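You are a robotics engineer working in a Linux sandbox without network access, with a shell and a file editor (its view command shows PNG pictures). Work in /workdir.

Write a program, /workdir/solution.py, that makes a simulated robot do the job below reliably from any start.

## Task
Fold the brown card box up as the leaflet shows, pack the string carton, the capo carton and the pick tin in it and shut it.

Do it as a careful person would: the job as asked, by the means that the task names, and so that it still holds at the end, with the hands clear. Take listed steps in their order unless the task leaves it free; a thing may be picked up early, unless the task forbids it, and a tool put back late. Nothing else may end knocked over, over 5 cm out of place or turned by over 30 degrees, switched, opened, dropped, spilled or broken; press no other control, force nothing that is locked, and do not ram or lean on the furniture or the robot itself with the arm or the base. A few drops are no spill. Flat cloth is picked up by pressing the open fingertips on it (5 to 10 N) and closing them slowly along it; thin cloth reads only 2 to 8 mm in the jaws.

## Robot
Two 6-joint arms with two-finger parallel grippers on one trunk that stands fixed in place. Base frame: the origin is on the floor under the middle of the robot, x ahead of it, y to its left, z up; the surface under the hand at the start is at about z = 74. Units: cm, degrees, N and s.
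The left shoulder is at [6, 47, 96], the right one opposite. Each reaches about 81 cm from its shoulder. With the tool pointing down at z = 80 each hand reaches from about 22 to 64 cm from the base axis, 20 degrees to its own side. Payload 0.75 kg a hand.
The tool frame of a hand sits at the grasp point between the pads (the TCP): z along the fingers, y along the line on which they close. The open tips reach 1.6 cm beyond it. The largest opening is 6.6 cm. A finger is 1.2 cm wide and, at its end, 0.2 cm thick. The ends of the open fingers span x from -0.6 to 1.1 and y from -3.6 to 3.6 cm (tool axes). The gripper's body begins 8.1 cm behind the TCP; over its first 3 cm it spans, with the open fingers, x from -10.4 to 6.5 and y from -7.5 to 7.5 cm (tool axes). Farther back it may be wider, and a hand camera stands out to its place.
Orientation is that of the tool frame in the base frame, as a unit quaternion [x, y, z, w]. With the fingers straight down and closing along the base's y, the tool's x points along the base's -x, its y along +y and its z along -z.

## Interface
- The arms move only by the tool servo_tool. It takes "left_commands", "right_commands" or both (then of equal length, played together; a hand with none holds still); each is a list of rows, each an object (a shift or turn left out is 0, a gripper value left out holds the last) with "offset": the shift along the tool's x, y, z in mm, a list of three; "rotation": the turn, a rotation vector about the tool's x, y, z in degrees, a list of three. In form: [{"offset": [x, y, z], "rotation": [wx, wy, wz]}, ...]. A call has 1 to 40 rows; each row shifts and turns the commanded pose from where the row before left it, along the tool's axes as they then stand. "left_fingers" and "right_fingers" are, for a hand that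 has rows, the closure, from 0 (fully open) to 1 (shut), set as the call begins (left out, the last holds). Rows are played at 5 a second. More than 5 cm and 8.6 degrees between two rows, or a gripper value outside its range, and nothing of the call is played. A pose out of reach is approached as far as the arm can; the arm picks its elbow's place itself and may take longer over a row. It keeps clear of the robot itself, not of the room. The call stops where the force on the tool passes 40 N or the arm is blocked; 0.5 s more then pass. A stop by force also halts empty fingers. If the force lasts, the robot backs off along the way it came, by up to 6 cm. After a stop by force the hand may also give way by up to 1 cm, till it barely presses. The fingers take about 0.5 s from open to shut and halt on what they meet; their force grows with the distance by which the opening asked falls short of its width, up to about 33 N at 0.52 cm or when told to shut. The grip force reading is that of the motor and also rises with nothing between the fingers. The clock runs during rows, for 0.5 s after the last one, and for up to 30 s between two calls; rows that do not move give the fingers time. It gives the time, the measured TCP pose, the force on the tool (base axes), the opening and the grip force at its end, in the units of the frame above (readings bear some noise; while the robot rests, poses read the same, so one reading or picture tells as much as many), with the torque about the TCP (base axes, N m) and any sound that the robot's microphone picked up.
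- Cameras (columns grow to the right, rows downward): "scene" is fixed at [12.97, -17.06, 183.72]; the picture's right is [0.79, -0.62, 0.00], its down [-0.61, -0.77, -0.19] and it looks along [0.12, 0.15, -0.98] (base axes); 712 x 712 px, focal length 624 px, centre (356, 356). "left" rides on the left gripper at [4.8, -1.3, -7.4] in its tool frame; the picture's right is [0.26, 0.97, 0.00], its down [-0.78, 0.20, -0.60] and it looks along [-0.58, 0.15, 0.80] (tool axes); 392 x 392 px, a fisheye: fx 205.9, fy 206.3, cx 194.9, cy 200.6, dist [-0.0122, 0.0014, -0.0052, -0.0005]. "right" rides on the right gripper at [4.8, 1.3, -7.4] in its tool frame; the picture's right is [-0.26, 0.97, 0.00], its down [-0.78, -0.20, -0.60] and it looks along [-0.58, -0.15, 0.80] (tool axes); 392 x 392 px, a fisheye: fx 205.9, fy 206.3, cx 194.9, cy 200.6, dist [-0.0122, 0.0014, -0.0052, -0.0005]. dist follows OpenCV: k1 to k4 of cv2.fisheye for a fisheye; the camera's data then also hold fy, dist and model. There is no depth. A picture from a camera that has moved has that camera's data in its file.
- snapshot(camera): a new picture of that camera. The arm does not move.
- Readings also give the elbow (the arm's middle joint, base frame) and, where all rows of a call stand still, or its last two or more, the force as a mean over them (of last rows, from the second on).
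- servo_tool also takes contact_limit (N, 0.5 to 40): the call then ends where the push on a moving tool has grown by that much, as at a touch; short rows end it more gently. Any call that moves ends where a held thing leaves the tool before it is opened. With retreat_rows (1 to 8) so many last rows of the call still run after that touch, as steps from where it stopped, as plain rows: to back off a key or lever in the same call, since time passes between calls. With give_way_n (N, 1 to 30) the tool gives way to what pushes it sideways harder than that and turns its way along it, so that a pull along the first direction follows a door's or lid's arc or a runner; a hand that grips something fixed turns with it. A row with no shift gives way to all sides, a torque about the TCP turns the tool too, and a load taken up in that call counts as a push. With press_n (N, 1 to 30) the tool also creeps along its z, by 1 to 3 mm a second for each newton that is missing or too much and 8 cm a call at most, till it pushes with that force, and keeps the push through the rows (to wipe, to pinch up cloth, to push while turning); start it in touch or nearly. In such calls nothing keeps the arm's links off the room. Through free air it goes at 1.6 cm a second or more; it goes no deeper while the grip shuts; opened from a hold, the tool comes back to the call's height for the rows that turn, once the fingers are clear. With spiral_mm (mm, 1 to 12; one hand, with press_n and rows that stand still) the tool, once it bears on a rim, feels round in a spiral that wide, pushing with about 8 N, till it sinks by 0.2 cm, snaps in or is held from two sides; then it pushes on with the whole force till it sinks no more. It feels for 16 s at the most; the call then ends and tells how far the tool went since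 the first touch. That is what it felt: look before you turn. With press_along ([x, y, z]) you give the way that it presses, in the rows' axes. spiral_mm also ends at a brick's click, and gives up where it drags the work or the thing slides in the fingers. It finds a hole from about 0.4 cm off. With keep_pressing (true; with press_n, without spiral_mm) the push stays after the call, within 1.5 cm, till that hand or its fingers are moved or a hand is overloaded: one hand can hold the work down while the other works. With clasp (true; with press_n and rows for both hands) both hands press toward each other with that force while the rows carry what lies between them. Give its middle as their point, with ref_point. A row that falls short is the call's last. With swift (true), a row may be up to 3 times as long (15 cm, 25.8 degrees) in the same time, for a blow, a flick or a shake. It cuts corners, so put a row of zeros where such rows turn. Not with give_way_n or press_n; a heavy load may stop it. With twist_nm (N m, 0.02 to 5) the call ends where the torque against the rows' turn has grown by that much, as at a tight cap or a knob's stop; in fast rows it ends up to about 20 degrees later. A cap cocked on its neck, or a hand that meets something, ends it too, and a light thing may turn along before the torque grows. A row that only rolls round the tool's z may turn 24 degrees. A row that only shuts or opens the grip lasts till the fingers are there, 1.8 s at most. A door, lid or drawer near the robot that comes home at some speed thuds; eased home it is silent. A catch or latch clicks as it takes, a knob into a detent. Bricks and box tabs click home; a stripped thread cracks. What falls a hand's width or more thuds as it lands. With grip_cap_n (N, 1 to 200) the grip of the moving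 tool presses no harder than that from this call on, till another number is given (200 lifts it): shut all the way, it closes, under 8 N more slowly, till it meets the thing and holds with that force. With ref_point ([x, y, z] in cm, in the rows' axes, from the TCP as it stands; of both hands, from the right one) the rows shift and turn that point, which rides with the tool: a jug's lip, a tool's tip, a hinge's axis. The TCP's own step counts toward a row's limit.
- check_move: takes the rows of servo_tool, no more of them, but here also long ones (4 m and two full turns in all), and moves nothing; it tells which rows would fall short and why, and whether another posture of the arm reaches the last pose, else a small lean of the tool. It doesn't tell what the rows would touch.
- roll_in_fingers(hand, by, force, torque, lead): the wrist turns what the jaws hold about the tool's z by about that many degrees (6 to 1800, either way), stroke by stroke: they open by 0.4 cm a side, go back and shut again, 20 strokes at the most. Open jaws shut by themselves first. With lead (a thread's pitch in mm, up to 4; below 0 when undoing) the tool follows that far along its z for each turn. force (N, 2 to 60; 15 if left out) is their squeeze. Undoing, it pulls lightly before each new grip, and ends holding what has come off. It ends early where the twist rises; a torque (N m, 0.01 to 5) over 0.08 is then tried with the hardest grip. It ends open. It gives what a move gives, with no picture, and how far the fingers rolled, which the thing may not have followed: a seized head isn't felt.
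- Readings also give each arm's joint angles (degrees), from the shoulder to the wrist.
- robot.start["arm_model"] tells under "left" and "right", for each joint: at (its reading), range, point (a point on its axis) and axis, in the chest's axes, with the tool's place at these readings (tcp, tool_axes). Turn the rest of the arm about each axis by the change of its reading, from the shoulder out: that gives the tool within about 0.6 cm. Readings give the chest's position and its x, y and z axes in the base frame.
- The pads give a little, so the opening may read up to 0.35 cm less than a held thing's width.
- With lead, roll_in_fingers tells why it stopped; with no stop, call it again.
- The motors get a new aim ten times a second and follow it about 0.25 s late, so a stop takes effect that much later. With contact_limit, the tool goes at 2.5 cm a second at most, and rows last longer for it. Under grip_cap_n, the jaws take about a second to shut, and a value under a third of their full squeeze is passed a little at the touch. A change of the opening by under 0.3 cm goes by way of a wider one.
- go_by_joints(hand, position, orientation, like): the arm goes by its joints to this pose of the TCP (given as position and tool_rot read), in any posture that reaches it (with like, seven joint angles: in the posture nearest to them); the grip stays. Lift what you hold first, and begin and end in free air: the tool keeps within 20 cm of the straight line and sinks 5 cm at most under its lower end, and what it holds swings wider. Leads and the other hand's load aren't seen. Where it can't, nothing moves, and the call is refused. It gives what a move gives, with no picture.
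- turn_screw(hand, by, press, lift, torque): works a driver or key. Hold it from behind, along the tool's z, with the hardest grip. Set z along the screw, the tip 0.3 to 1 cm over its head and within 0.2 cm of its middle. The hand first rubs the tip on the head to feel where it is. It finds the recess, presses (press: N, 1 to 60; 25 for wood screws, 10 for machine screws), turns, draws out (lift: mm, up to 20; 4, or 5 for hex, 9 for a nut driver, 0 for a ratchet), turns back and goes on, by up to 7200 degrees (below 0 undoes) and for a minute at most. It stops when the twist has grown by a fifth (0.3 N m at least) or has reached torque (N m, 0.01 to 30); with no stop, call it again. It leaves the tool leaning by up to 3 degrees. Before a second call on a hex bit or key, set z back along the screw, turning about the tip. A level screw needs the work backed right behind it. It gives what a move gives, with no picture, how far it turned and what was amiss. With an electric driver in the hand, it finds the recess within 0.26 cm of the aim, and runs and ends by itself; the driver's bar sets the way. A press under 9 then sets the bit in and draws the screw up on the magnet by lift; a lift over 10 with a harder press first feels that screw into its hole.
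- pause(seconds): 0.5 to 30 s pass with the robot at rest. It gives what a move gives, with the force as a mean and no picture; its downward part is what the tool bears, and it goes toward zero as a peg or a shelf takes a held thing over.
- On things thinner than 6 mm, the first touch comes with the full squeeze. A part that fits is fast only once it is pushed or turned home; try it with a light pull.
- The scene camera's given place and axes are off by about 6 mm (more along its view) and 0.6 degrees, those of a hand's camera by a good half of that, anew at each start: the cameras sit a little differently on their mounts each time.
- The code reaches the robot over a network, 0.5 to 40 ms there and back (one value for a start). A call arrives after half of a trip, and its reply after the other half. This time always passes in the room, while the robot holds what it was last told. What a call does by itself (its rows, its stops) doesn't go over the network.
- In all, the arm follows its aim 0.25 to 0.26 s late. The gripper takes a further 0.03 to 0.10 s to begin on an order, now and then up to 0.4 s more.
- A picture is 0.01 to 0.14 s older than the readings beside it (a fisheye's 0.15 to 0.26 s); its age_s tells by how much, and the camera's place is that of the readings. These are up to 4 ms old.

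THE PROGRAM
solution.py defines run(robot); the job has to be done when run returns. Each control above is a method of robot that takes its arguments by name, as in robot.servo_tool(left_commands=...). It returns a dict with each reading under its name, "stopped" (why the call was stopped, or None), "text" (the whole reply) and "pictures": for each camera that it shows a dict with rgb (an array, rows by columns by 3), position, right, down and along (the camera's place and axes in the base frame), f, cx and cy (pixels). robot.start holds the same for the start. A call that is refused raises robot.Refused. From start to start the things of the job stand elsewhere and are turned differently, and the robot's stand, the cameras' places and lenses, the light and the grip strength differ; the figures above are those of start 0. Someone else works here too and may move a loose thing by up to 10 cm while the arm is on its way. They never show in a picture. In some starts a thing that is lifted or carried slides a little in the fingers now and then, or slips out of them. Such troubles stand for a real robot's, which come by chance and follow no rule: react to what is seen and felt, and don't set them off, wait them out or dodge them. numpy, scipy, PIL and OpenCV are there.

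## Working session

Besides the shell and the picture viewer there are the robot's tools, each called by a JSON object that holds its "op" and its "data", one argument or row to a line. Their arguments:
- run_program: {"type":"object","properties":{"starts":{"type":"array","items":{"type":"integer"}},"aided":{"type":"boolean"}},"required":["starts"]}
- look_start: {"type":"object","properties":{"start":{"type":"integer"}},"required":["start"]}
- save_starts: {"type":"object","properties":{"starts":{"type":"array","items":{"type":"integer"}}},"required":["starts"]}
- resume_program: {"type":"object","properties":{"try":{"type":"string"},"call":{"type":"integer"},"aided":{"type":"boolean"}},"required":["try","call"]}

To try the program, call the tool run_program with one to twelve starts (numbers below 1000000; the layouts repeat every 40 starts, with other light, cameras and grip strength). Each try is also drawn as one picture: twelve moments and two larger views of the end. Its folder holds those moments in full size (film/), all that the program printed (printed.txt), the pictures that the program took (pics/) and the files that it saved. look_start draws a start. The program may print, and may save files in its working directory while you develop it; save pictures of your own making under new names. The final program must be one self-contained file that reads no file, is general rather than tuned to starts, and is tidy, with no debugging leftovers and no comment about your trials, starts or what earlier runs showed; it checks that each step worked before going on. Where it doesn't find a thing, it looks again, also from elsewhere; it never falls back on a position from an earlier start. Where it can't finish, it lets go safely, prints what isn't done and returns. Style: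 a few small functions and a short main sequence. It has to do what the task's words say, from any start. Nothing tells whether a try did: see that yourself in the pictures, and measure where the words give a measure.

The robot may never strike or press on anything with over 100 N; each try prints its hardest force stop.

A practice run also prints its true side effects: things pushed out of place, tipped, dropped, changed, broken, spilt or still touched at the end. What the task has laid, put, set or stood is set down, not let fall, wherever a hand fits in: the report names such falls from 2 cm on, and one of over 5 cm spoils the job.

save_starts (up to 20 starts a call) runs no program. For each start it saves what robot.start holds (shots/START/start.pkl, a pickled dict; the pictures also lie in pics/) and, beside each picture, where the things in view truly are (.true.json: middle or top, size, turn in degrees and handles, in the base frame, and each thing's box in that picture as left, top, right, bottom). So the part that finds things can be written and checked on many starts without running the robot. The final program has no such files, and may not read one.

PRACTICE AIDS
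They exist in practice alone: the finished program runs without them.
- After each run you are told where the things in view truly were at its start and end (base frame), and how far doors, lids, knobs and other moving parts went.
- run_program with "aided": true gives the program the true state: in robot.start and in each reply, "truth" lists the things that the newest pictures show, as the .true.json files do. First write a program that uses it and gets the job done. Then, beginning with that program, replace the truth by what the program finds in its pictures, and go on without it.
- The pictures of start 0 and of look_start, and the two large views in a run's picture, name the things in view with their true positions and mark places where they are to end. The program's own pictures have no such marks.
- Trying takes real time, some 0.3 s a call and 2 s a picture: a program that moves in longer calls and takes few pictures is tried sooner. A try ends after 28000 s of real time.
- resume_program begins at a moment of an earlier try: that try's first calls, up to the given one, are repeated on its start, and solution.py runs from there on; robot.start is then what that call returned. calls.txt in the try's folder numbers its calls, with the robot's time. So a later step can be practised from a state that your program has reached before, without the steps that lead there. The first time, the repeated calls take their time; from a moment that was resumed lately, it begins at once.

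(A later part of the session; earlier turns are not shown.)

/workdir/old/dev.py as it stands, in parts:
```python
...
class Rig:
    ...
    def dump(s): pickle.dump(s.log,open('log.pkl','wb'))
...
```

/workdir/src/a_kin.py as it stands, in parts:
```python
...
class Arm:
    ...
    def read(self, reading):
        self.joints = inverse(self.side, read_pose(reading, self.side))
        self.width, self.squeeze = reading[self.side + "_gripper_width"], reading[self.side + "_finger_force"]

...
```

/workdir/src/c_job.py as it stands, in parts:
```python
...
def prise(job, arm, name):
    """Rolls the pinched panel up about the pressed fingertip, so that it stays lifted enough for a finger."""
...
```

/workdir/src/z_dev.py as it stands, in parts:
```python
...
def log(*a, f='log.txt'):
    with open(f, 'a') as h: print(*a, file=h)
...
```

```bash
cd /workdir && ls && ls runs | tail -15 && wc -l src/*.py
```

```text
B
D
L
S
build.py
cal21.pkl
old
old2
ov.py
pics
ps.py
runs
sheet.py
shots
solution.py
src
start0
sub.py
t10.py
t11.py
t12.py
t13.py
t14.py
t15.py
t16.py
t17.py
t18.py
t19.py
t20.py
t21.py
t22.py
t23.py
t24.py
t25.py
t26.py
t27.py
t28.py
v
vt.py
x1.py
x_drop.py
x_rand.py
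x_restart.py
x_tmp.py
075_start22
076_start34
077_start38
078_start38
079_start38
080_start38
081_start25
082_start1
082_start13
082_start17
082_start22
082_start25
082_start34
082_start5
082_start9
  338 src/a_kin.py
  254 src/b_see.py
  831 src/c_job.py
  110 src/z_dev.py
 1533 total
```

```bash
cd /workdir && cat L S B | head -60; ./L 082_start25 7 | cut -c1-220 | head -120
```

```text
#!/bin/bash
# L [run] [step]: the log of one step
d=$(ls -d runs/${1}* | tail -1)
if [ -n "$2" ]; then awk -v s="$2" '/^--- /{on=($2==s)} on' $d/log.txt; else cat $d/log.txt; fi | cut -c1-230
#!/bin/bash
# S RUN: snags, clicks and where the things lay in the box
for d in runs/$1*; do echo "== $d clicks:$(grep -c click $d/brief.txt) $(python3 - $d <<'P'
import sys,re,numpy as np
t=open(sys.argv[1]+'/log.txt').read();t=t[:t.find('--- 14')] if '--- 14' in t else t
b=re.findall(r'box\(([^)]*)\)',t)
if b:
    x,y,a,_=map(float,b[-1].split(','));c,s=np.cos(np.radians(a)),np.sin(np.radians(a))
    for k in('stri','capo','pick'):
        m=re.findall(k+r'\[(.*?)\]y(-?\d+)(t\d+)?',t)
        if m: p=np.array(m[-1][0].split(),float);print(f'{k}({c*(p[0]-x)+s*(p[1]-y):.1f},{-s*(p[0]-x)+c*(p[1]-y):.1f},{p[2]:.1f}){m[-1][2]}',end=' ')
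P
)"; grep "SNAG\|UNFIN\|passed its\|refused" $d/brief.txt | cut -c1-200; done
#!/bin/bash
for d in $(ls -d runs/0* runs/1* 2>/dev/null | tail -${1:-1}); do echo "== $d"; grep -v "^[0-9]* LOOK \(close\|raise\|gauge\)\|^\[\|held thing left" $d/brief.txt | sed 's/approached as far as the arm can: row [0-9]* //; s/ real[0-9]*//; s/moved.*err/err/; s/cpu.*//' | awk '/^DONE/{printf "%s@%s/%s ", $2, $(NF-1), $NF; d=1; next} {if(d)print ""; d=0; print}' | cut -c1-260; done
--- 7 fold_up far wing
335 LOOK shift_box:801 n=413 moved[-0.  0. -0.] err[ 0.53 -0.46 -1.27] cpu1.7 
336 pinch_rim:1007 L[-14.46 25.71  6.62][-7.84 25.75 6.67] e[0.33 0.22 -0.36] F[7 2 2] w6.62/0  
338 LOOK pinch_rim:1008 n=410 moved[-0.05  0.    0.06] err[ 0.48 -0.46 -1.21] cpu2.7 
339 pinch_rim:1011 L[-14.3  25.43  0.59][-8.21 25.44 0.84] e[0.04 -0.07 -0.08] F[7 3 3] w6.09/0  
340 press:330 L[-14.29 25.47 -0.01][-8.27 25.48 0.26] e[0.01 -0.03 0.12] F[11 7 11] w6.02/0  
341 press:333 L[-14.29 25.47 -0.01][-8.28 25.48 0.28] e[-0.01 -0.  0.01] F[9 4 16] w6.02/0  
342 pinch_rim:1014 L[-14.05 25.44  0.02][-8.92 25.44 0.26] e[-0.21 -0.03 0.01] F[4 3 14] w5.14/3  back=0 box(38.1,-2.1,6,0)
343 prise:1029 L[-14.08 25.49  0.02][-9.07 25.48 0.3] e[-0.1 -0.02 0.08] F[6 7 27] w5.02/0  
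344 prise:1030 L[-13.57 25.6  1.66][-9.31 25.54 0.3] e[-0.09 0.07 -0.03] F[-8 -2 17] w4.48/0   box(38.1,-2.2,6,0)
345 prise:1031 L[-12.31 25.52  2.53][-9.36 25.51 0.35] e[0.12 0.01 -0.32] F[-4 0 20] w3.67/0   box(38.1,-2.1,6,0)
346 prise:1033 L[-12.35 25.47  2.59][-9.35 25.47 0.34] e[0.11 -0.03 -0.3] F[-2 -2 11] w3.75/0  
347 prise:1034 L[-12.71 25.42  2.98][-9.26 25.44 0.37] e[-0.01 -0.07 -0.09] F[-1 -1 6] w4.33/0   box(38.1,-2.2,6,0)
348 rise:338 L[-12.69 25.32  6.95][-9.21 25.31 4.33] e[0.03 -0.11 -0.04] F[-3 -3 -5] w4.35/0   box(38.1,-2.1,6,0)
349 pinch_rim:1007 L[-14.45 25.63  6.58][-7.87 25.61 6.63] e[0.31 0.1 -0.4] F[8 4 1] w6.58/0  
351 LOOK pinch_rim:1008 n=419 moved[ 0.18  0.05 -0.01] err[ 0.46 -0.51 -0.22] cpu2.0 
352 pinch_rim:1011 L[-14.3  25.34  0.48][-8.27 25.36 0.76] e[0.  -0.15 -0.18] F[7 5 3] w6.04/0  
353 settle:327 L[-14.27 25.46  0.81][-8.24 25.48 1.09] e[0.03 -0.03 0.15] F[-6 -4 -4] w6.04/0  
354 settle:327 L[-14.31 25.54  0.61][-8.28 25.54 0.88] e[-0.01 0.04 -0.05] F[2 2 3] w6.04/0  
355 press:330 L[-14.24 25.62 -0.01][-8.25 25.6  0.3] e[0.03 0.11 0.14] F[7 4 12] w6.00/0  
356 press:333 L[-14.27 25.63  0.01][-8.23 25.6  0.32] e[0.  -0.  0.02] F[8 5 16] w6.05/0  
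357 pinch_rim:1014 L[-14.12 25.65  0.04][-8.94 25.62 0.28] e[-0.28 0.03 0.02] F[1 -1 13] w5.19/2  
358 prise:1029 L[-14.17 25.67  0.03][-9.07 25.64 0.32] e[-0.1  0.16 0.08] F[6 7 27] w5.10/0  
359 prise:1030 L[-13.53 25.74  1.63][-9.25 25.66 0.29] e[-0.01 0.19 -0.07] F[-8 -2 16] w4.48/0   box(38.2,-2.1,6,0)
360 prise:1031 L[-12.22 25.66  2.52][-9.3 25.65 0.35] e[0.24 0.15 -0.36] F[-5 -2 19] w3.63/0  
361 prise:1033 L[-12.28 25.6  2.57][-9.27 25.6  0.34] e[0.22 0.09 -0.34] F[0 1 10] w3.74/0  
362 prise:1034 L[-12.67 25.63  2.94][-9.21 25.61 0.36] e[0.06 0.1 -0.15] F[-1 -1 5] w4.32/0  
363 rise:338 L[-12.7  25.55  6.81][-9.22 25.49 4.2] e[-0.02 -0.1 -0.15] F[-4 -3 -5] w4.35/0   box(38.2,-2.0,6,0)
364 pinch_rim:1007 L[-14.55 25.85  6.56][-8.  25.83 6.62] e[0.2  0.34 -0.42] F[5 3 1] w6.55/0  
366 LOOK pinch_rim:1008 n=433 moved[ 0.11  0.1  -0.2 ] err[ 0.47 -0.51 -0.42] cpu1.7 
367 pinch_rim:1011 L[-14.4  25.56  0.46][-8.23 25.56 0.76] e[-0.03 0.06 -0.19] F[7 4 3] w6.18/0  
368 settle:327 L[-14.53 25.48  0.7][-8.35 25.47 0.95] e[-0.15 -0.02 0.03] F[-8 -6 -3] w6.18/0  
369 settle:327 L[-14.37 25.67  0.71][-8.2 25.67 1.01] e[0.  0.16 0.05] F[-4 -2 -2] w6.18/0  
370 settle:327 L[-14.33 25.45  0.71][-8.15 25.44 1.01] e[0.04 -0.05 0.06] F[2 2 0] w6.18/0  
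371 press:330 L[-14.28 25.51 -0.01][-8.17 25.49 0.28] e[0.06 -0.  0.14] F[3 2 11] w6.12/0  
372 press:333 L[-14.29 25.53  0.][-8.16 25.5  0.29] e[0.  0.01 0.01] F[3 3 16] w6.14/0  
373 pinch_rim:1014 L[-13.91 25.47  0.01][-8.76 25.43 0.25] e[-0.11 -0.04 -0.] F[-1 -1 14] w5.16/4  top=82
374 prise:1029 L[-13.9  25.53  0.02][-8.86 25.49 0.28] e[-0.05 0.01 0.08] F[2 5 25] w5.05/0  
375 prise:1030 L[-13.26 25.6  1.62][-9.05 25.52 0.29] e[0.03 0.06 -0.04] F[-9 -2 14] w4.41/0   box(38.3,-2.1,7,0)
376 prise:1031 L[-11.98 25.53  2.54][-9.04 25.52 0.35] e[0.29 0.02 -0.31] F[-7 -1 18] w3.66/0  
377 prise:1033 L[-12.03 25.49  2.59][-9.01 25.48 0.34] e[0.28 -0.02 -0.29] F[-2 0 10] w3.77/0  
378 prise:1034 L[-12.37 25.5  2.93][-8.93 25.48 0.35] e[0.16 -0.01 -0.12] F[-1 0 1] w4.30/0  
379 rise:338 L[-12.3  25.44  6.85][-8.82 25.44 4.25] e[0.08 -0.05 -0.09] F[-5 -4 -4] w4.34/0  
  SNAG 379 Snag("the far wing can't be lifted") ['fold_up:1078', 'prise:1039']
380 release:296 L[-12.33 25.43  6.93][-8.86 25.42 4.33] e[-0.03 -0.01 0.08] F[-3 -3 -3] w4.34/0  
381 release:297 L[-13.18 25.49  7.54][-7.9 25.43 3.61] e[0.02 0.02 0.03] F[-1 -1 -4] w6.59/0  
382 back_off:1392 L[-12.08 25.61 11.17][-6.81 25.5  7.22] e[-0.1  0.11 0.02] F[-5 -6 -4] w6.59/0  
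383 release:296 R[10.49 -20.14 24.2][11.14 -26.7  24.19] e[0.03 0.  0.13] F[4 -3 -2] w6.60/0  
384 release:297 R[10.48 -20.13 24.22][11.13 -26.69 24.21] e[0.02 0.01 0.15] F[5 -3 -3] w6.60/0  
385 back_off:1395 L[5.48 33.38 24.19][6.11 26.82 24.21] e[0.04 -0.11 0.34] F[1 1 -2] w6.59/0  
387 back_off:1395 R[10.53 -20.15 23.95][11.18 -26.72 23.93] e[-0.15 0.09 0.08] F[-5 4 2] w6.60/0  
390 LOOK shift_box:801 n=400 moved[ 0.1  -0.12  0.43] err[ 0.46 -0.53 -0.99] cpu1.5 
391 pinch_rim:1007 L[-14.54 25.69  6.62][-7.95 25.69 6.64] e[0.24 0.19 -0.37] F[6 2 2] w6.59/0  
393 LOOK pinch_rim:1008 n=417 moved[-0.04  0.08  0.12] err[ 0.43 -0.45 -0.87] cpu3.1 
394 pinch_rim:1011 L[-14.35 25.48  0.68][-8.25 25.5  0.96] e[-0.01 -0.01 0.02] F[7 4 2] w6.10/0  
395 press:330 L[-14.36 25.48  0.02][-8.32 25.5  0.3] e[-0.05 -0.01 0.16] F[8 5 11] w6.04/0  
396 press:333 L[-14.35 25.48  0.01][-8.34 25.49 0.3] e[-0.01 -0.  0.] F[8 5 15] w6.02/0  
397 pinch_rim:1014 L[-14.23 25.5  0.01][-9.  25.5  0.25] e[-0.27 0.01 -0.03] F[-1 0 14] w5.23/2   box(38.3,-2.0,6,0)
398 prise:1029 L[-14.24 25.53  0.02][-9.13 25.53 0.3] e[-0.08 0.03 0.09] F[6 7 26] w5.11/0   box(38.4,-2.0,6,0)
399 prise:1030 L[-13.64 25.63  1.64][-9.39 25.57 0.3] e[-0.05 0.1 -0.04] F[-9 -2 15] w4.45/0   box(38.5,-2.0,6,0)
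400 prise:1031 L[-12.27 25.55  2.54][-9.31 25.56 0.35] e[0.28 0.05 -0.33] F[-5 -1 17] w3.68/0   box(38.5,-2.0,7,0)
401 prise:1033 L[-12.29 25.5  2.6][-9.27 25.51 0.36] e[0.3 0. -0.3] F[-2 -2 7] w3.76/0  
402 prise:1034 L[-12.65 25.49  2.94][-9.2 25.51 0.37] e[0.16 -0.  -0.13] F[0 2 4] w4.31/0  
403 rise:338 L[-12.62 25.4  6.89][-9.1 25.44 4.29] e[0.06 -0.08 -0.06] F[-2 -1 -4] w4.38/0  
404 pinch_rim:1007 L[-14.57 25.63  6.7][-8.01 25.62 6.74] e[0.19 0.12 -0.28] F[5 3 2] w6.56/0  
406 LOOK pinch_rim:1008 n=398 moved[ 0.22  0.06 -0.1 ] err[ 0.45 -0.49 -0.97] cpu3.0 
407 pinch_rim:1011 L[-14.35 25.4  0.63][-8.18 25.43 0.91] e[0.03 -0.08 -0.03] F[8 5 4] w6.17/0  
408 press:330 L[-14.26 25.47  0.][-8.18 25.5  0.29] e[0.06 -0.01 0.15] F[8 5 12] w6.09/0  
409 press:333 L[-14.26 25.48  0.][-8.19 25.51 0.31] e[-0.01 0.01 0.01] F[5 3 15] w6.08/0  
410 pinch_rim:1014 L[-14.11 25.48  0.02][-8.93 25.49 0.26] e[-0.29 0.  -0.01] F[5 3 13] w5.19/3  
411 prise:1029 L[-14.11 25.52  0.03][-9.06 25.52 0.31] e[-0.07 0.02 0.09] F[5 6 25] w5.05/0   box(38.5,-2.0,6,0)
412 prise:1030 L[-13.44 25.59  1.62][-9.21 25.54 0.3] e[0.04 0.06 -0.06] F[-7 -1 16] w4.43/0   box(38.6,-2.0,6,0)
413 prise:1031 L[-12.16 25.55  2.52][-9.23 25.54 0.36] e[0.28 0.04 -0.33] F[-9 -2 15] w3.64/0  
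414 prise:1033 L[-12.25 25.48  2.63][-9.2 25.49 0.36] e[0.26 -0.02 -0.28] F[0 0 10] w3.80/0  
415 prise:1034 L[-12.59 25.46  2.95][-9.15 25.47 0.38] e[0.12 -0.04 -0.12] F[-2 0 3] w4.29/0  
416 rise:338 L[-12.61 25.3  6.9][-9.12 25.31 4.29] e[0.  -0.15 -0.06] F[-3 -3 -4] w4.36/0   box(38.6,-2.0,7,0)
417 pinch_rim:1007 L[-14.34 25.74  6.75][-7.75 25.76 6.84] e[0.43 0.24 -0.21] F[6 2 2] w6.59/0  
419 LOOK pinch_rim:1008 n=462 moved[ 0.18  0.06 -0.06] err[ 0.52 -0.43 -1.03] cpu2.4 
420 pinch_rim:1011 L[-14.43 25.45  0.7][-8.35 25.45 0.97] e[-0.1 -0.05 0.03] F[7 5 3] w6.09/0  
421 press:330 L[-14.48 25.5  0.02][-8.46 25.52 0.28] e[-0.18 0.02 0.15] F[5 2 9] w6.03/0  
422 press:333 L[-14.49 25.5  0.02][-8.47 25.52 0.28] e[-0.01 -0.  0.] F[9 5 14] w6.02/0  
423 pinch_rim:1014 L[-14.15 25.48  0.01][-9.  25.5  0.24] e[-0.11 -0.02 -0.03] F[8 4 14] w5.16/2   box(38.7,-1.9,6,0)
424 prise:1029 L[-14.14 25.54  0.03][-9.09 25.54 0.32] e[-0.05 0.03 0.11] F[7 8 26] w5.06/0  
425 prise:1030 L[-13.67 25.64  1.7][-9.39 25.59 0.32] e[-0.09 0.12 0.01] F[-11 -3 15] w4.50/0  fw=2 box(38.8,-1.9,6,0)
426 prise:1031 L[-12.4  25.57  2.58][-9.36 25.57 0.35] e[0.16 0.07 -0.28] F[-8 -1 15] w3.77/0  
427 prise:1033 L[-12.45 25.53  2.66][-9.33 25.53 0.34] e[0.15 0.03 -0.25] F[-3 -3 8] w3.88/0  
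428 prise:1034 L[-12.79 25.54  3.03][-9.25 25.55 0.36] e[0.03 0.04 -0.06] F[-1 0 5] w4.44/0   box(38.7,-1.9,6,0)
429 rise:338 L[-12.75 25.49  6.79][-9.18 25.51 4.13] e[0.05 -0.05 -0.23] F[-3 -1 -5] w4.46/0  
  SNAG 429 Snag("the far wing can't be lifted") ['fold_up:1078', 'prise:1039']
430 release:296 L[-12.76 25.5  6.87][-9.18 25.52 4.21] e[-0.  0.01 0.08] F[-3 -3 -3] w4.46/0  
431 release:297 L[-13.52 25.53  7.43][-8.23 25.54 3.54] e[0.08 0.03 0.03] F[1 1 -4] w6.57/0  
432 back_off:1392 L[-12.43 25.45 11.03][-7.13 25.46 7.14] e[-0.09 -0.07 -0.01] F[-4 -5 -4] w6.57/0  
433 release:296 R[11.13 -20.05 24.18][11.81 -26.61 24.14] e[0.01 0.03 0.08] F[4 -2 -2] w6.60/0  
434 release:297 R[11.1 -20.04 24.21][11.78 -26.6  24.15] e[-0.02 0.04 0.1] F[4 -2 -3] w6.60/0  
435 back_off:1395 L[5.6 33.31 24.08][6.29 26.78 24.08] e[-0.07 -0.17 0.22] F[1 0 -3] w6.57/0  
437 back_off:1395 R[11.11 -20.24 24.04][11.79 -26.81 24.04] e[-0.17 -0.03 0.18] F[-2 1 2] w6.60/0  
440 LOOK shift_box:801 n=404 moved[ 0.11  0.01 -0.38] err[ 0.53 -0.51 -0.41] cpu1.4 
441 pinch_rim:1007 L[-14.46 25.7  6.62][-7.89 25.71 6.68] e[0.29 0.2 -0.35] F[8 5 1] w6.57/0  
443 LOOK pinch_rim:1008 n=455 moved[-0.04  0.07  0.1 ] err[ 0.5  -0.44 -0.3 ] cpu2.1 
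444 pinch_rim:1011 L[-14.3  25.47  0.55][-8.23 25.47 0.8] e[0.03 -0.03 -0.13] F[8 4 2] w6.08/0  
445 settle:327 L[-14.31 25.46  0.67][-8.23 25.47 0.97] e[0.01 -0.03 0.02] F[7 4 2] w6.08/0  
446 press:330 L[-14.4  25.43  0.][-8.36 25.43 0.28] e[-0.09 -0.07 0.14] F[7 5 8] w6.04/0  
447 press:333 L[-14.41 25.43 -0.][-8.4 25.44 0.28] e[-0.03 0.  -0.] F[8 6 13] w6.01/0  
448 pinch_rim:1014 L[-14.18 25.44 -0.][-9.03 25.45 0.23] e[-0.22 0.02 -0.03] F[-1 0 12] w5.15/1   box(38.8,-1.8,6,0)
449 prise:1029 L[-14.2  25.46  0.03][-9.16 25.46 0.31] e[-0.08 -0.04 0.11] F[3 5 25] w5.05/0  
450 prise:1030 L[-13.68 25.58  1.62][-9.46 25.53 0.29] e[-0.11 0.06 -0.03] F[-9 -2 15] w4.42/0   box(38.9,-1.8,6,0)
451 prise:1031 L[-12.35 25.53  2.57][-9.42 25.5  0.38] e[0.19 0.01 -0.27] F[-5 -2 17] w3.66/0  
452 prise:1033 L[-12.42 25.46  2.64][-9.38 25.47 0.36] e[0.19 -0.04 -0.24] F[-1 -1 7] w3.80/0  
453 prise:1034 L[-12.74 25.47  2.98][-9.29 25.48 0.37] e[0.07 -0.03 -0.07] F[0 -3 3] w4.32/0   box(38.8,-1.8,6,0)
454 rise:338 L[-12.81 25.5  7.09][-9.35 25.5  4.46] e[-0.06 0.02 0.1] F[-3 -3 -5] w4.35/0  
455 pinch_rim:1007 L[-14.41 25.7  6.74][-7.82 25.71 6.83] e[0.35 0.18 -0.22] F[6 4 1] w6.59/0  
457 LOOK pinch_rim:1008 n=417 moved[ 0.16  0.09 -0.15] err[ 0.55 -0.45 -0.45] cpu3.4 
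458 pinch_rim:1011 L[-14.43 25.54  0.67][-8.27 25.55 0.97] e[-0.06 0.04 0.02] F[8 4 2] w6.17/0  
459 press:330 L[-14.42 25.55  0.][-8.32 25.56 0.32] e[-0.09 0.05 0.16] F[7 4 9] w6.11/0  
460 press:333 L[-14.44 25.56  0.01][-8.35 25.57 0.35] e[-0.03 0.01 0.02] F[10 6 15] w6.10/0  
461 pinch_rim:1014 L[-14.24 25.58  0.02][-9.22 25.58 0.27] e[-0.36 0.03 -0.02] F[7 5 12] w5.03/0   box(38.9,-1.8,6,0)
462 prise:1029 L[-14.28 25.6  0.02][-9.3 25.59 0.34] e[-0.07 0.09 0.09] F[7 8 26] w4.99/0   box(38.9,-1.7,6,0)
463 prise:1030 L[-13.86 25.71  1.66][-9.61 25.64 0.32] e[-0.14 0.18 -0.01] F[-11 -2 13] w4.45/0  fw=0 box(38.9,-1.8,6,0)
464 prise:1031 L[-12.57 25.67  2.55][-9.61 25.65 0.33] e[0.13 0.15 -0.29] F[-7 -1 16] w3.70/0   box(38.9,-1.7,6,0)
465 prise:1033 L[-12.63 25.59  2.65][-9.57 25.58 0.35] e[0.12 0.08 -0.24] F[-1 -1 9] w3.83/0  
```

```bash
cd /workdir && grep -n "^def \|^class \|^[A-Z_]* = " src/c_job.py | cut -c1-170
```

```text
5:STATIONS = {"close": (34.7, 3, 174), "middle": (38.7, 1.8, 174), "turned": (38, 0.5, 186)}
8:class Job(Rig):
36:def locate_box(box, pictures, hinges):
51:def look(job, arm, states=({},)):
73:def confirm(job, arm, states=({},)):
80:def span(arm, point):
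84:def strain(arm, point):
89:def easiest(arm, poses, rows):
96:VIEWS = [(31, 12, 92, 180, (0, 0)), (36, 24, 86, 110, (0, 0)), (38, 12, 88, 70, (0, 25)), (42, 12, 90, 10, (10, 0)),
100:def find_blank(job):
112:def gather_views(job, arm):
124:def gather_touches(job, arm):
136:def solve_arms(box, pose, views, touches):
153:def aim_scene_camera(job, picture):
163:def calibrate(job):
181:def drag(job, paths, force):
189:def slide_box(job, goal):
206:def shift_box(job, station):
217:LOOKOUTS = [(30, 27, 98), (32, 46, 96), (44, 34, 96), (36, 12, 98)]
220:def find(job, item):
230:def upstanding(box):
235:def tug(job, arm, item):
257:GRIP_HEIGHT = 0.5
260:def grasp(arm, item):
268:def jaws_fit(box, arm, item, half=4.2):
273:def handy(box, arm, item):
277:def pick(job, arm, item):
291:def held(arm, item):
295:def put(job, arm, item, T, height):
310:def carrying(job, arm, item):
321:def clearance(job, points):
330:def free_place(job, arm, item):
339:def make_room(job):
354:def lies_on(box, stretch, point):
359:def hold_front_wall(job):
363:def leave_front_wall(job):
369:def pack(job, item):
391:def crease(box, name):
398:def stance(arm, H, u, h, roll=0, finger=0, tilt=0):
404:def hold(job, arm, spot, lean, force=18, facing=(1, 0)):
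412:def pinch_rim(job, arm, name):
427:def prise(job, arm, name):
450:def push_over(job, arm, name, angle, tilt):
469:FOLDS = {  # station, the holding fingertips' spot and lean, the pushing hand's tilt, least and wanted angle
475:KEEPS = 0.585
478:def fold_up(job, name):
501:def gauge(job, arm, name):
509:def ear_grip(box, name, angle, above=0):
517:def turn_ear(job, arm, name):
541:def fold_ears(job, end):
555:def astride(job, arm, u, h, lean, finger=0, push=(0, 0)):
561:def on_arc(job, arm, radius, angle, lean, finger=0, force=2):
566:def scoop_front(job, arm):
574:def crease_inner_wall(job, arm):
594:ROLL = ((40, 4.2, 4.8), (25, 4, 4.5), (10, 3.3, 4.1), (4, 2.6, 3.6), (0, 1.8, 3.1), (0, 1.5, 2.4), (0, 1.5, 1.6), (0, 1.5, 0))
595:LOCKED = {"front": 90, "top": 80, "inner": 100}
599:def is_creased(box):
603:def look_at_front(job, bends):
609:def roll_over_ears(job, arm):
623:def draw_down(job, arm):
629:def press_tabs_home(job, arm):
652:def front_locked(job):
656:def close_front(job):
688:LID_STATES = [{"back": back, "lid": lid, "flap": 64}
692:def mend_lid(job):
702:def lid_stands(box):
706:def lift_by_wing(job, arm):
720:def raise_lid(job):
743:def tuck_flap(job):
772:SHUT = {"back": 88, "lid": 92, "flap": 86}
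775:def shut_lid(job):
791:def back_off(job):
808:def attempt(job, step, *args):
818:def plan(job):
825:def run(robot):
```

```bash
cd /workdir && sed -n 400,500p src/c_job.py
```

```text
    way = np.sign(H[:2, 1] @ [-1, SIGN[arm.side]])
    return hand(H, (u, 0, h), (0, way), (-roll, way * tilt), (finger, 0))


def hold(job, arm, spot, lean, force=18, facing=(1, 0)):
    """Pins the card down with shut fingertips."""
    T = job.at(*spot, lean, facing)
    job.travel({arm: shifted(T, UP)}, jaws={arm: 0})
    job.settle(arm, 0.25)
    job.press({arm: T}, force)


def pinch_rim(job, arm, name):
    """Pinches a flat panel between its rim and a fingertip pressed on the card behind its crease; gives the opening."""
    H, length = crease(job.box, name)
    job.travel({arm: stance(arm, H, length / 2, 7)}, jaws={arm: 2 * JAW}, wait=0.2)
    confirm(job, arm)
    (H, length), width = crease(job.box, name), min(length + 1.5, 6.55)
    T = stance(arm, H, length + 0.55 - width, CARD / 2, -np.degrees(0.28 / width), -width / 2)
    job.move({arm: [shifted(T, 0.8 * UP)]}, pace=1.5, jaws={arm: width})
    job.settle(arm)
    job.press({arm: T}, 8)
    job.grip(arm, width - 1, 14)
    arm.stay()
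    return width - 1


def prise(job, arm, name):
    """Rolls the pinched panel up about the pressed fingertip, so that it stays lifted enough for a finger."""
    def rolled(*rolls):
        return [(stance(arm, H, u, h, roll, -half), -19 * UP - 5 * H[:3, 0]) for roll in rolls]
    for _ in range(3):
        width = pinch_rim(job, arm, name)
        H, half = crease(job.box, name)[0], arm.width / 2
        u, _, h = apply(np.linalg.inv(H) @ arm.pose, TIP) + [-half, 0, 0.08]
        level, lifted = -np.degrees(0.28 / arm.width), False
        with suppress(Slip):
            job.move({arm: rolled(level)}, wait=0.2)
            job.move({arm: rolled(level, level, level, 0, 6, 12, 18)}, pace=0.8, jaws={arm: width - 0.5}, grip_cap_n=14)
            job.move({arm: rolled(18, 25, 31, 37)}, pace=0.8, wait=3, jaws={arm: width - 1.2}, grip_cap_n=14)
            lifted = arm.squeeze > 2
            job.move({arm: [(arm.aim, -11 * UP)]})
        job.move({arm: [(arm.aim, -3 * UP)]}, jaws={arm: arm.width + 0.6})
        job.rise(arm, by=4)
        job.box.angles[name] = 18 if lifted else 8
        if lifted:
            return
    raise Snag(f"the {name} can't be lifted")


def push_over(job, arm, name, angle, tilt):
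    """Pushes a lifted panel round its crease with the outer finger and holds it there till the card has set."""
    def at(a, back=0, force=0.028):
        (c, s), r = cs(a), length - 1.1
        if a < 90:
            u, h = (length - 0.25) * c + CARD / 2 * s, max(0.6, length * s - 1.1 - 0.3 * c)
        else:
            u, h = r * c + CARD / 2 * s, r * s - CARD / 2 * c
        return stance(arm, H, u + back, h, 0, JAW, tilt), force * a * H[:3, :3] @ [-s, 0, c]
    (H, length), trim = crease(job.box, name), arm.trim
    job.move({arm: [at(0, 0.8)]}, pace=1.5)
    job.move({arm: [at(a) for a in (0, 15, 25, 35, *range(45, int(angle), 15), angle)]}, pace=0.7, wait=0.4)
    job.settle(arm)
    job.move({arm: [(arm.aim, arm.push)]}, wait=4)
    arm.trim = trim
    job.move({arm: [at(a, 0, 0) for a in range(int(angle), 90, -15)] + [at(90, 2.5, 0)]}, pace=1.5)
    job.rise(arm, by=4)


FOLDS = {  # station, the holding fingertips' spot and lean, the pushing hand's tilt, least and wanted angle
    "far side": ("close", (2, 5.5), 25, 25, 82, 88),
    "near side": ("middle", (-2, 5.5), 25, 25, 82, 88),
    "far wing": ("middle", (2.5, 16), -38, 25, 88, 93),
    "near wing": ("turned", (2.5, 16), -38, 25, 88, 93),
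    "flap": ("turned", (2.5, 16), -38, 0, 55, 66)}
KEEPS = 0.585


def fold_up(job, name):
    """Folds a side, a wing or the flap so far over that it springs back to the wanted angle."""
    station, spot, lean, tilt, least, wanted = FOLDS[name]
    box, arm = job.box, job.lead if "side" in name else job.rear
    shift_box(job, station)
    angle = wanted / KEEPS
    for _ in range(3):
        if box.angles[name] < 13:
            prise(job, arm, name)
        H, length = crease(box, name)
        job.travel({arm: stance(arm, H, length + 0.8, 8, 0, JAW, tilt)}, jaws={arm: 2 * JAW})
        hold(job, job.other(arm), (*spot, CARD / 2), lean)
        confirm(job, arm)
        push_over(job, arm, name, angle, tilt)
        box.angles.update({name: wanted}, **{ear: -17 for ear, part in box.parts.items() if part[0] == name})
        gauge(job, arm, name)
        if box.angles[name] >= least:
            return
        if box.angles[name] > 0.75 * wanted:
            angle = min(168, angle + (wanted - box.angles[name]) / KEEPS)
    raise Snag(f"the {name} doesn't stay up")
```

```bash
cd /workdir && cat > t30.py <<'E'
import re,glob,sys,numpy as np
num=r'(-?\d+\.?\d*(?:e-?\d+)?)'
def parse(l):
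    m=re.match(r'(\d+) (\w+):\d+ ([LR])\[(.*?)\]\[(.*?)\] e\[(.*?)\] F\[(.*?)\] w([\d.]+)/(\d+)',l)
    if not m: return None
    return dict(n=int(m[1]),f=m[2],arm=m[3],a=np.array(m[4].split(),float),b=np.array(m[5].split(),float),e=np.array(m[6].split(),float),F=np.array(m[7].split(),float),w=float(m[8]),s=int(m[9]))
RIM={'far side':(0,-1,9.65,5.3),'near side':(0,1,9.65,5.3),'far wing':(0,-1,9.2,4.55),'near wing':(0,1,9.2,4.55),'flap':(1,1,30.26,4.44)}
rows=[]
for d in sorted(glob.glob('runs/07*')+glob.glob('runs/08*')):
    try: L=open(d+'/log.txt').read().split('\n')
    except: continue
    name=None;P=[]
    for l in L:
        if l.startswith('--- '):
            name=next((k for k in RIM if k in l),None)
        p=parse(l)
        if p and name: p['name']=name;P.append(p)
    for i,p in enumerate(P):
        if p['f']=='prise' and P[i-1]['f']=='pinch_rim' and i+2<len(P) and P[i+2]['f']=='prise':
            ax,sg,c,ln=RIM[p['name']]
            def oi(q):
                u=sorted([(sg*q['a'][ax]-c,q['a'][2]),(sg*q['b'][ax]-c,q['b'][2])])
                return u[1][0]-ln,u[0][0],u[1][1],u[0][1]
            pr,cl,lv,r1,r2=P[i-2],P[i-1],p,P[i+1],P[i+2]
            rows.append((d[5:],p['name'],p['arm'],r2['s']>2,oi(pr),oi(cl),oi(lv),oi(r1),cl['w'],cl['s'],lv['w'],lv['s'],r1['w'],r1['s'],r2['w'],r2['s']))
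import pickle;pickle.dump(rows,open('v/prise.pkl','wb'))
print(len(rows),np.mean([r[3] for r in rows]))
for k in RIM:
    for a in 'LR':
        R=[r for r in rows if r[1]==k and r[2]==a]
        if R: print(k,a,len(R),round(np.mean([r[3] for r in R]),2))
def table(label,f,bins):
    x=np.array([f(r) for r in rows]);ok=np.array([r[3] for r in rows])
    print(label,' '.join(f'[{lo},{hi}):{ok[(x>=lo)&(x<hi)].sum()}/{((x>=lo)&(x<hi)).sum()}' for lo,hi in zip(bins,bins[1:])))
table('outer at press',lambda r:r[4][0],[-1,.3,.4,.5,.6,.7,.8,2])
table('outer closed',lambda r:r[5][0],[-1,-.2,-.1,0,.1,.2,.3,.4,.5,2])
table('outer level',lambda r:r[6][0],[-1,-.2,-.1,0,.1,.2,.3,.4,.5,2])
table('outer moved',lambda r:r[4][0]-r[5][0],[-1,.1,.2,.3,.4,.5,.6,.7,2])
table('inner level',lambda r:r[6][1],[-2,-.8,-.6,-.5,-.4,-.3,-.2,-.1,0,2])
table('inner r1',lambda r:r[7][1],[-2,-.8,-.6,-.4,-.2,0,.2,.4,2])
table('squeeze cl',lambda r:r[9],[0,1,2,3,4,6,8,12,40])
table('squeeze r1',lambda r:r[13],[0,1,2,3,4,6,8,12,40])
E
python3 t30.py
```

```text
Traceback (most recent call last):
  File "/workdir/t30.py", line 16, in <module>
    p=parse(l)
  File "/workdir/t30.py", line 6, in parse
    return dict(n=int(m[1]),f=m[2],arm=m[3],a=np.array(m[4].split(),float),b=np.array(m[5].split(),float),e=np.array(m[6].split(),float),F=np.array(m[7].split(),float),w=float(m[8]),s=int(m[9]))
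                                              ~~~~~~~~^^^^^^^^^^^^^^^^^^^^
ValueError: could not convert string to float: '23.87]'
```

```bash
cd /workdir && python3 - <<'E'
s=open('t30.py').read()
s=s.replace(r"([LR])\[(.*?)\]\[(.*?)\] e\[(.*?)\] F\[(.*?)\] w",r"([LR])\[([^\]]*)\]\[([^\]]*)\] e\[([^\]]*)\] F\[([^\]]*)\] w")
open('t30.py','w').write(s)
E
python3 t30.py
```

```text
457 0.5908096280087527
far side L 110 0.47
far side R 7 0.43
near side L 76 0.7
near side R 4 0.75
far wing L 23 0.13
far wing R 108 0.46
near wing L 8 0.38
near wing R 67 0.75
flap L 3 1.0
flap R 51 0.98
outer at press [-1,0.3):4/6 [0.3,0.4):9/18 [0.4,0.5):32/54 [0.5,0.6):63/116 [0.6,0.7):92/143 [0.7,0.8):58/94 [0.8,2):12/26
outer closed [-1,-0.2):2/2 [-0.2,-0.1):4/4 [-0.1,0):19/26 [0,0.1):46/75 [0.1,0.2):81/130 [0.2,0.3):64/107 [0.3,0.4):29/65 [0.4,0.5):12/26 [0.5,2):13/22
outer level [-1,-0.2):3/3 [-0.2,-0.1):5/7 [-0.1,0):24/31 [0,0.1):48/77 [0.1,0.2):77/121 [0.2,0.3):58/106 [0.3,0.4):32/62 [0.4,0.5):10/26 [0.5,2):13/24
outer moved [-1,0.1):5/12 [0.1,0.2):14/31 [0.2,0.3):28/59 [0.3,0.4):67/110 [0.4,0.5):66/107 [0.5,0.6):55/88 [0.6,0.7):25/38 [0.7,2):10/12
inner level [-2,-0.8):10/15 [-0.8,-0.6):33/52 [-0.6,-0.5):46/71 [-0.5,-0.4):41/57 [-0.4,-0.3):37/59 [-0.3,-0.2):40/61 [-0.2,-0.1):24/55 [-0.1,0):10/33 [0,2):29/54
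inner r1 [-2,-0.8):7/11 [-0.8,-0.6):31/49 [-0.6,-0.4):60/96 [-0.4,-0.2):90/133 [-0.2,0):42/77 [0,0.2):18/48 [0.2,0.4):15/27 [0.4,2):7/16
squeeze cl [0,1):6/10 [1,2):10/17 [2,3):23/44 [3,4):17/43 [4,6):63/98 [6,8):76/113 [8,12):71/119 [12,40):4/13
squeeze r1 [0,1):1/72 [1,2):4/4 [2,3):13/15 [3,4):15/17 [4,6):37/45 [6,8):57/79 [8,12):97/148 [12,40):46/77
```

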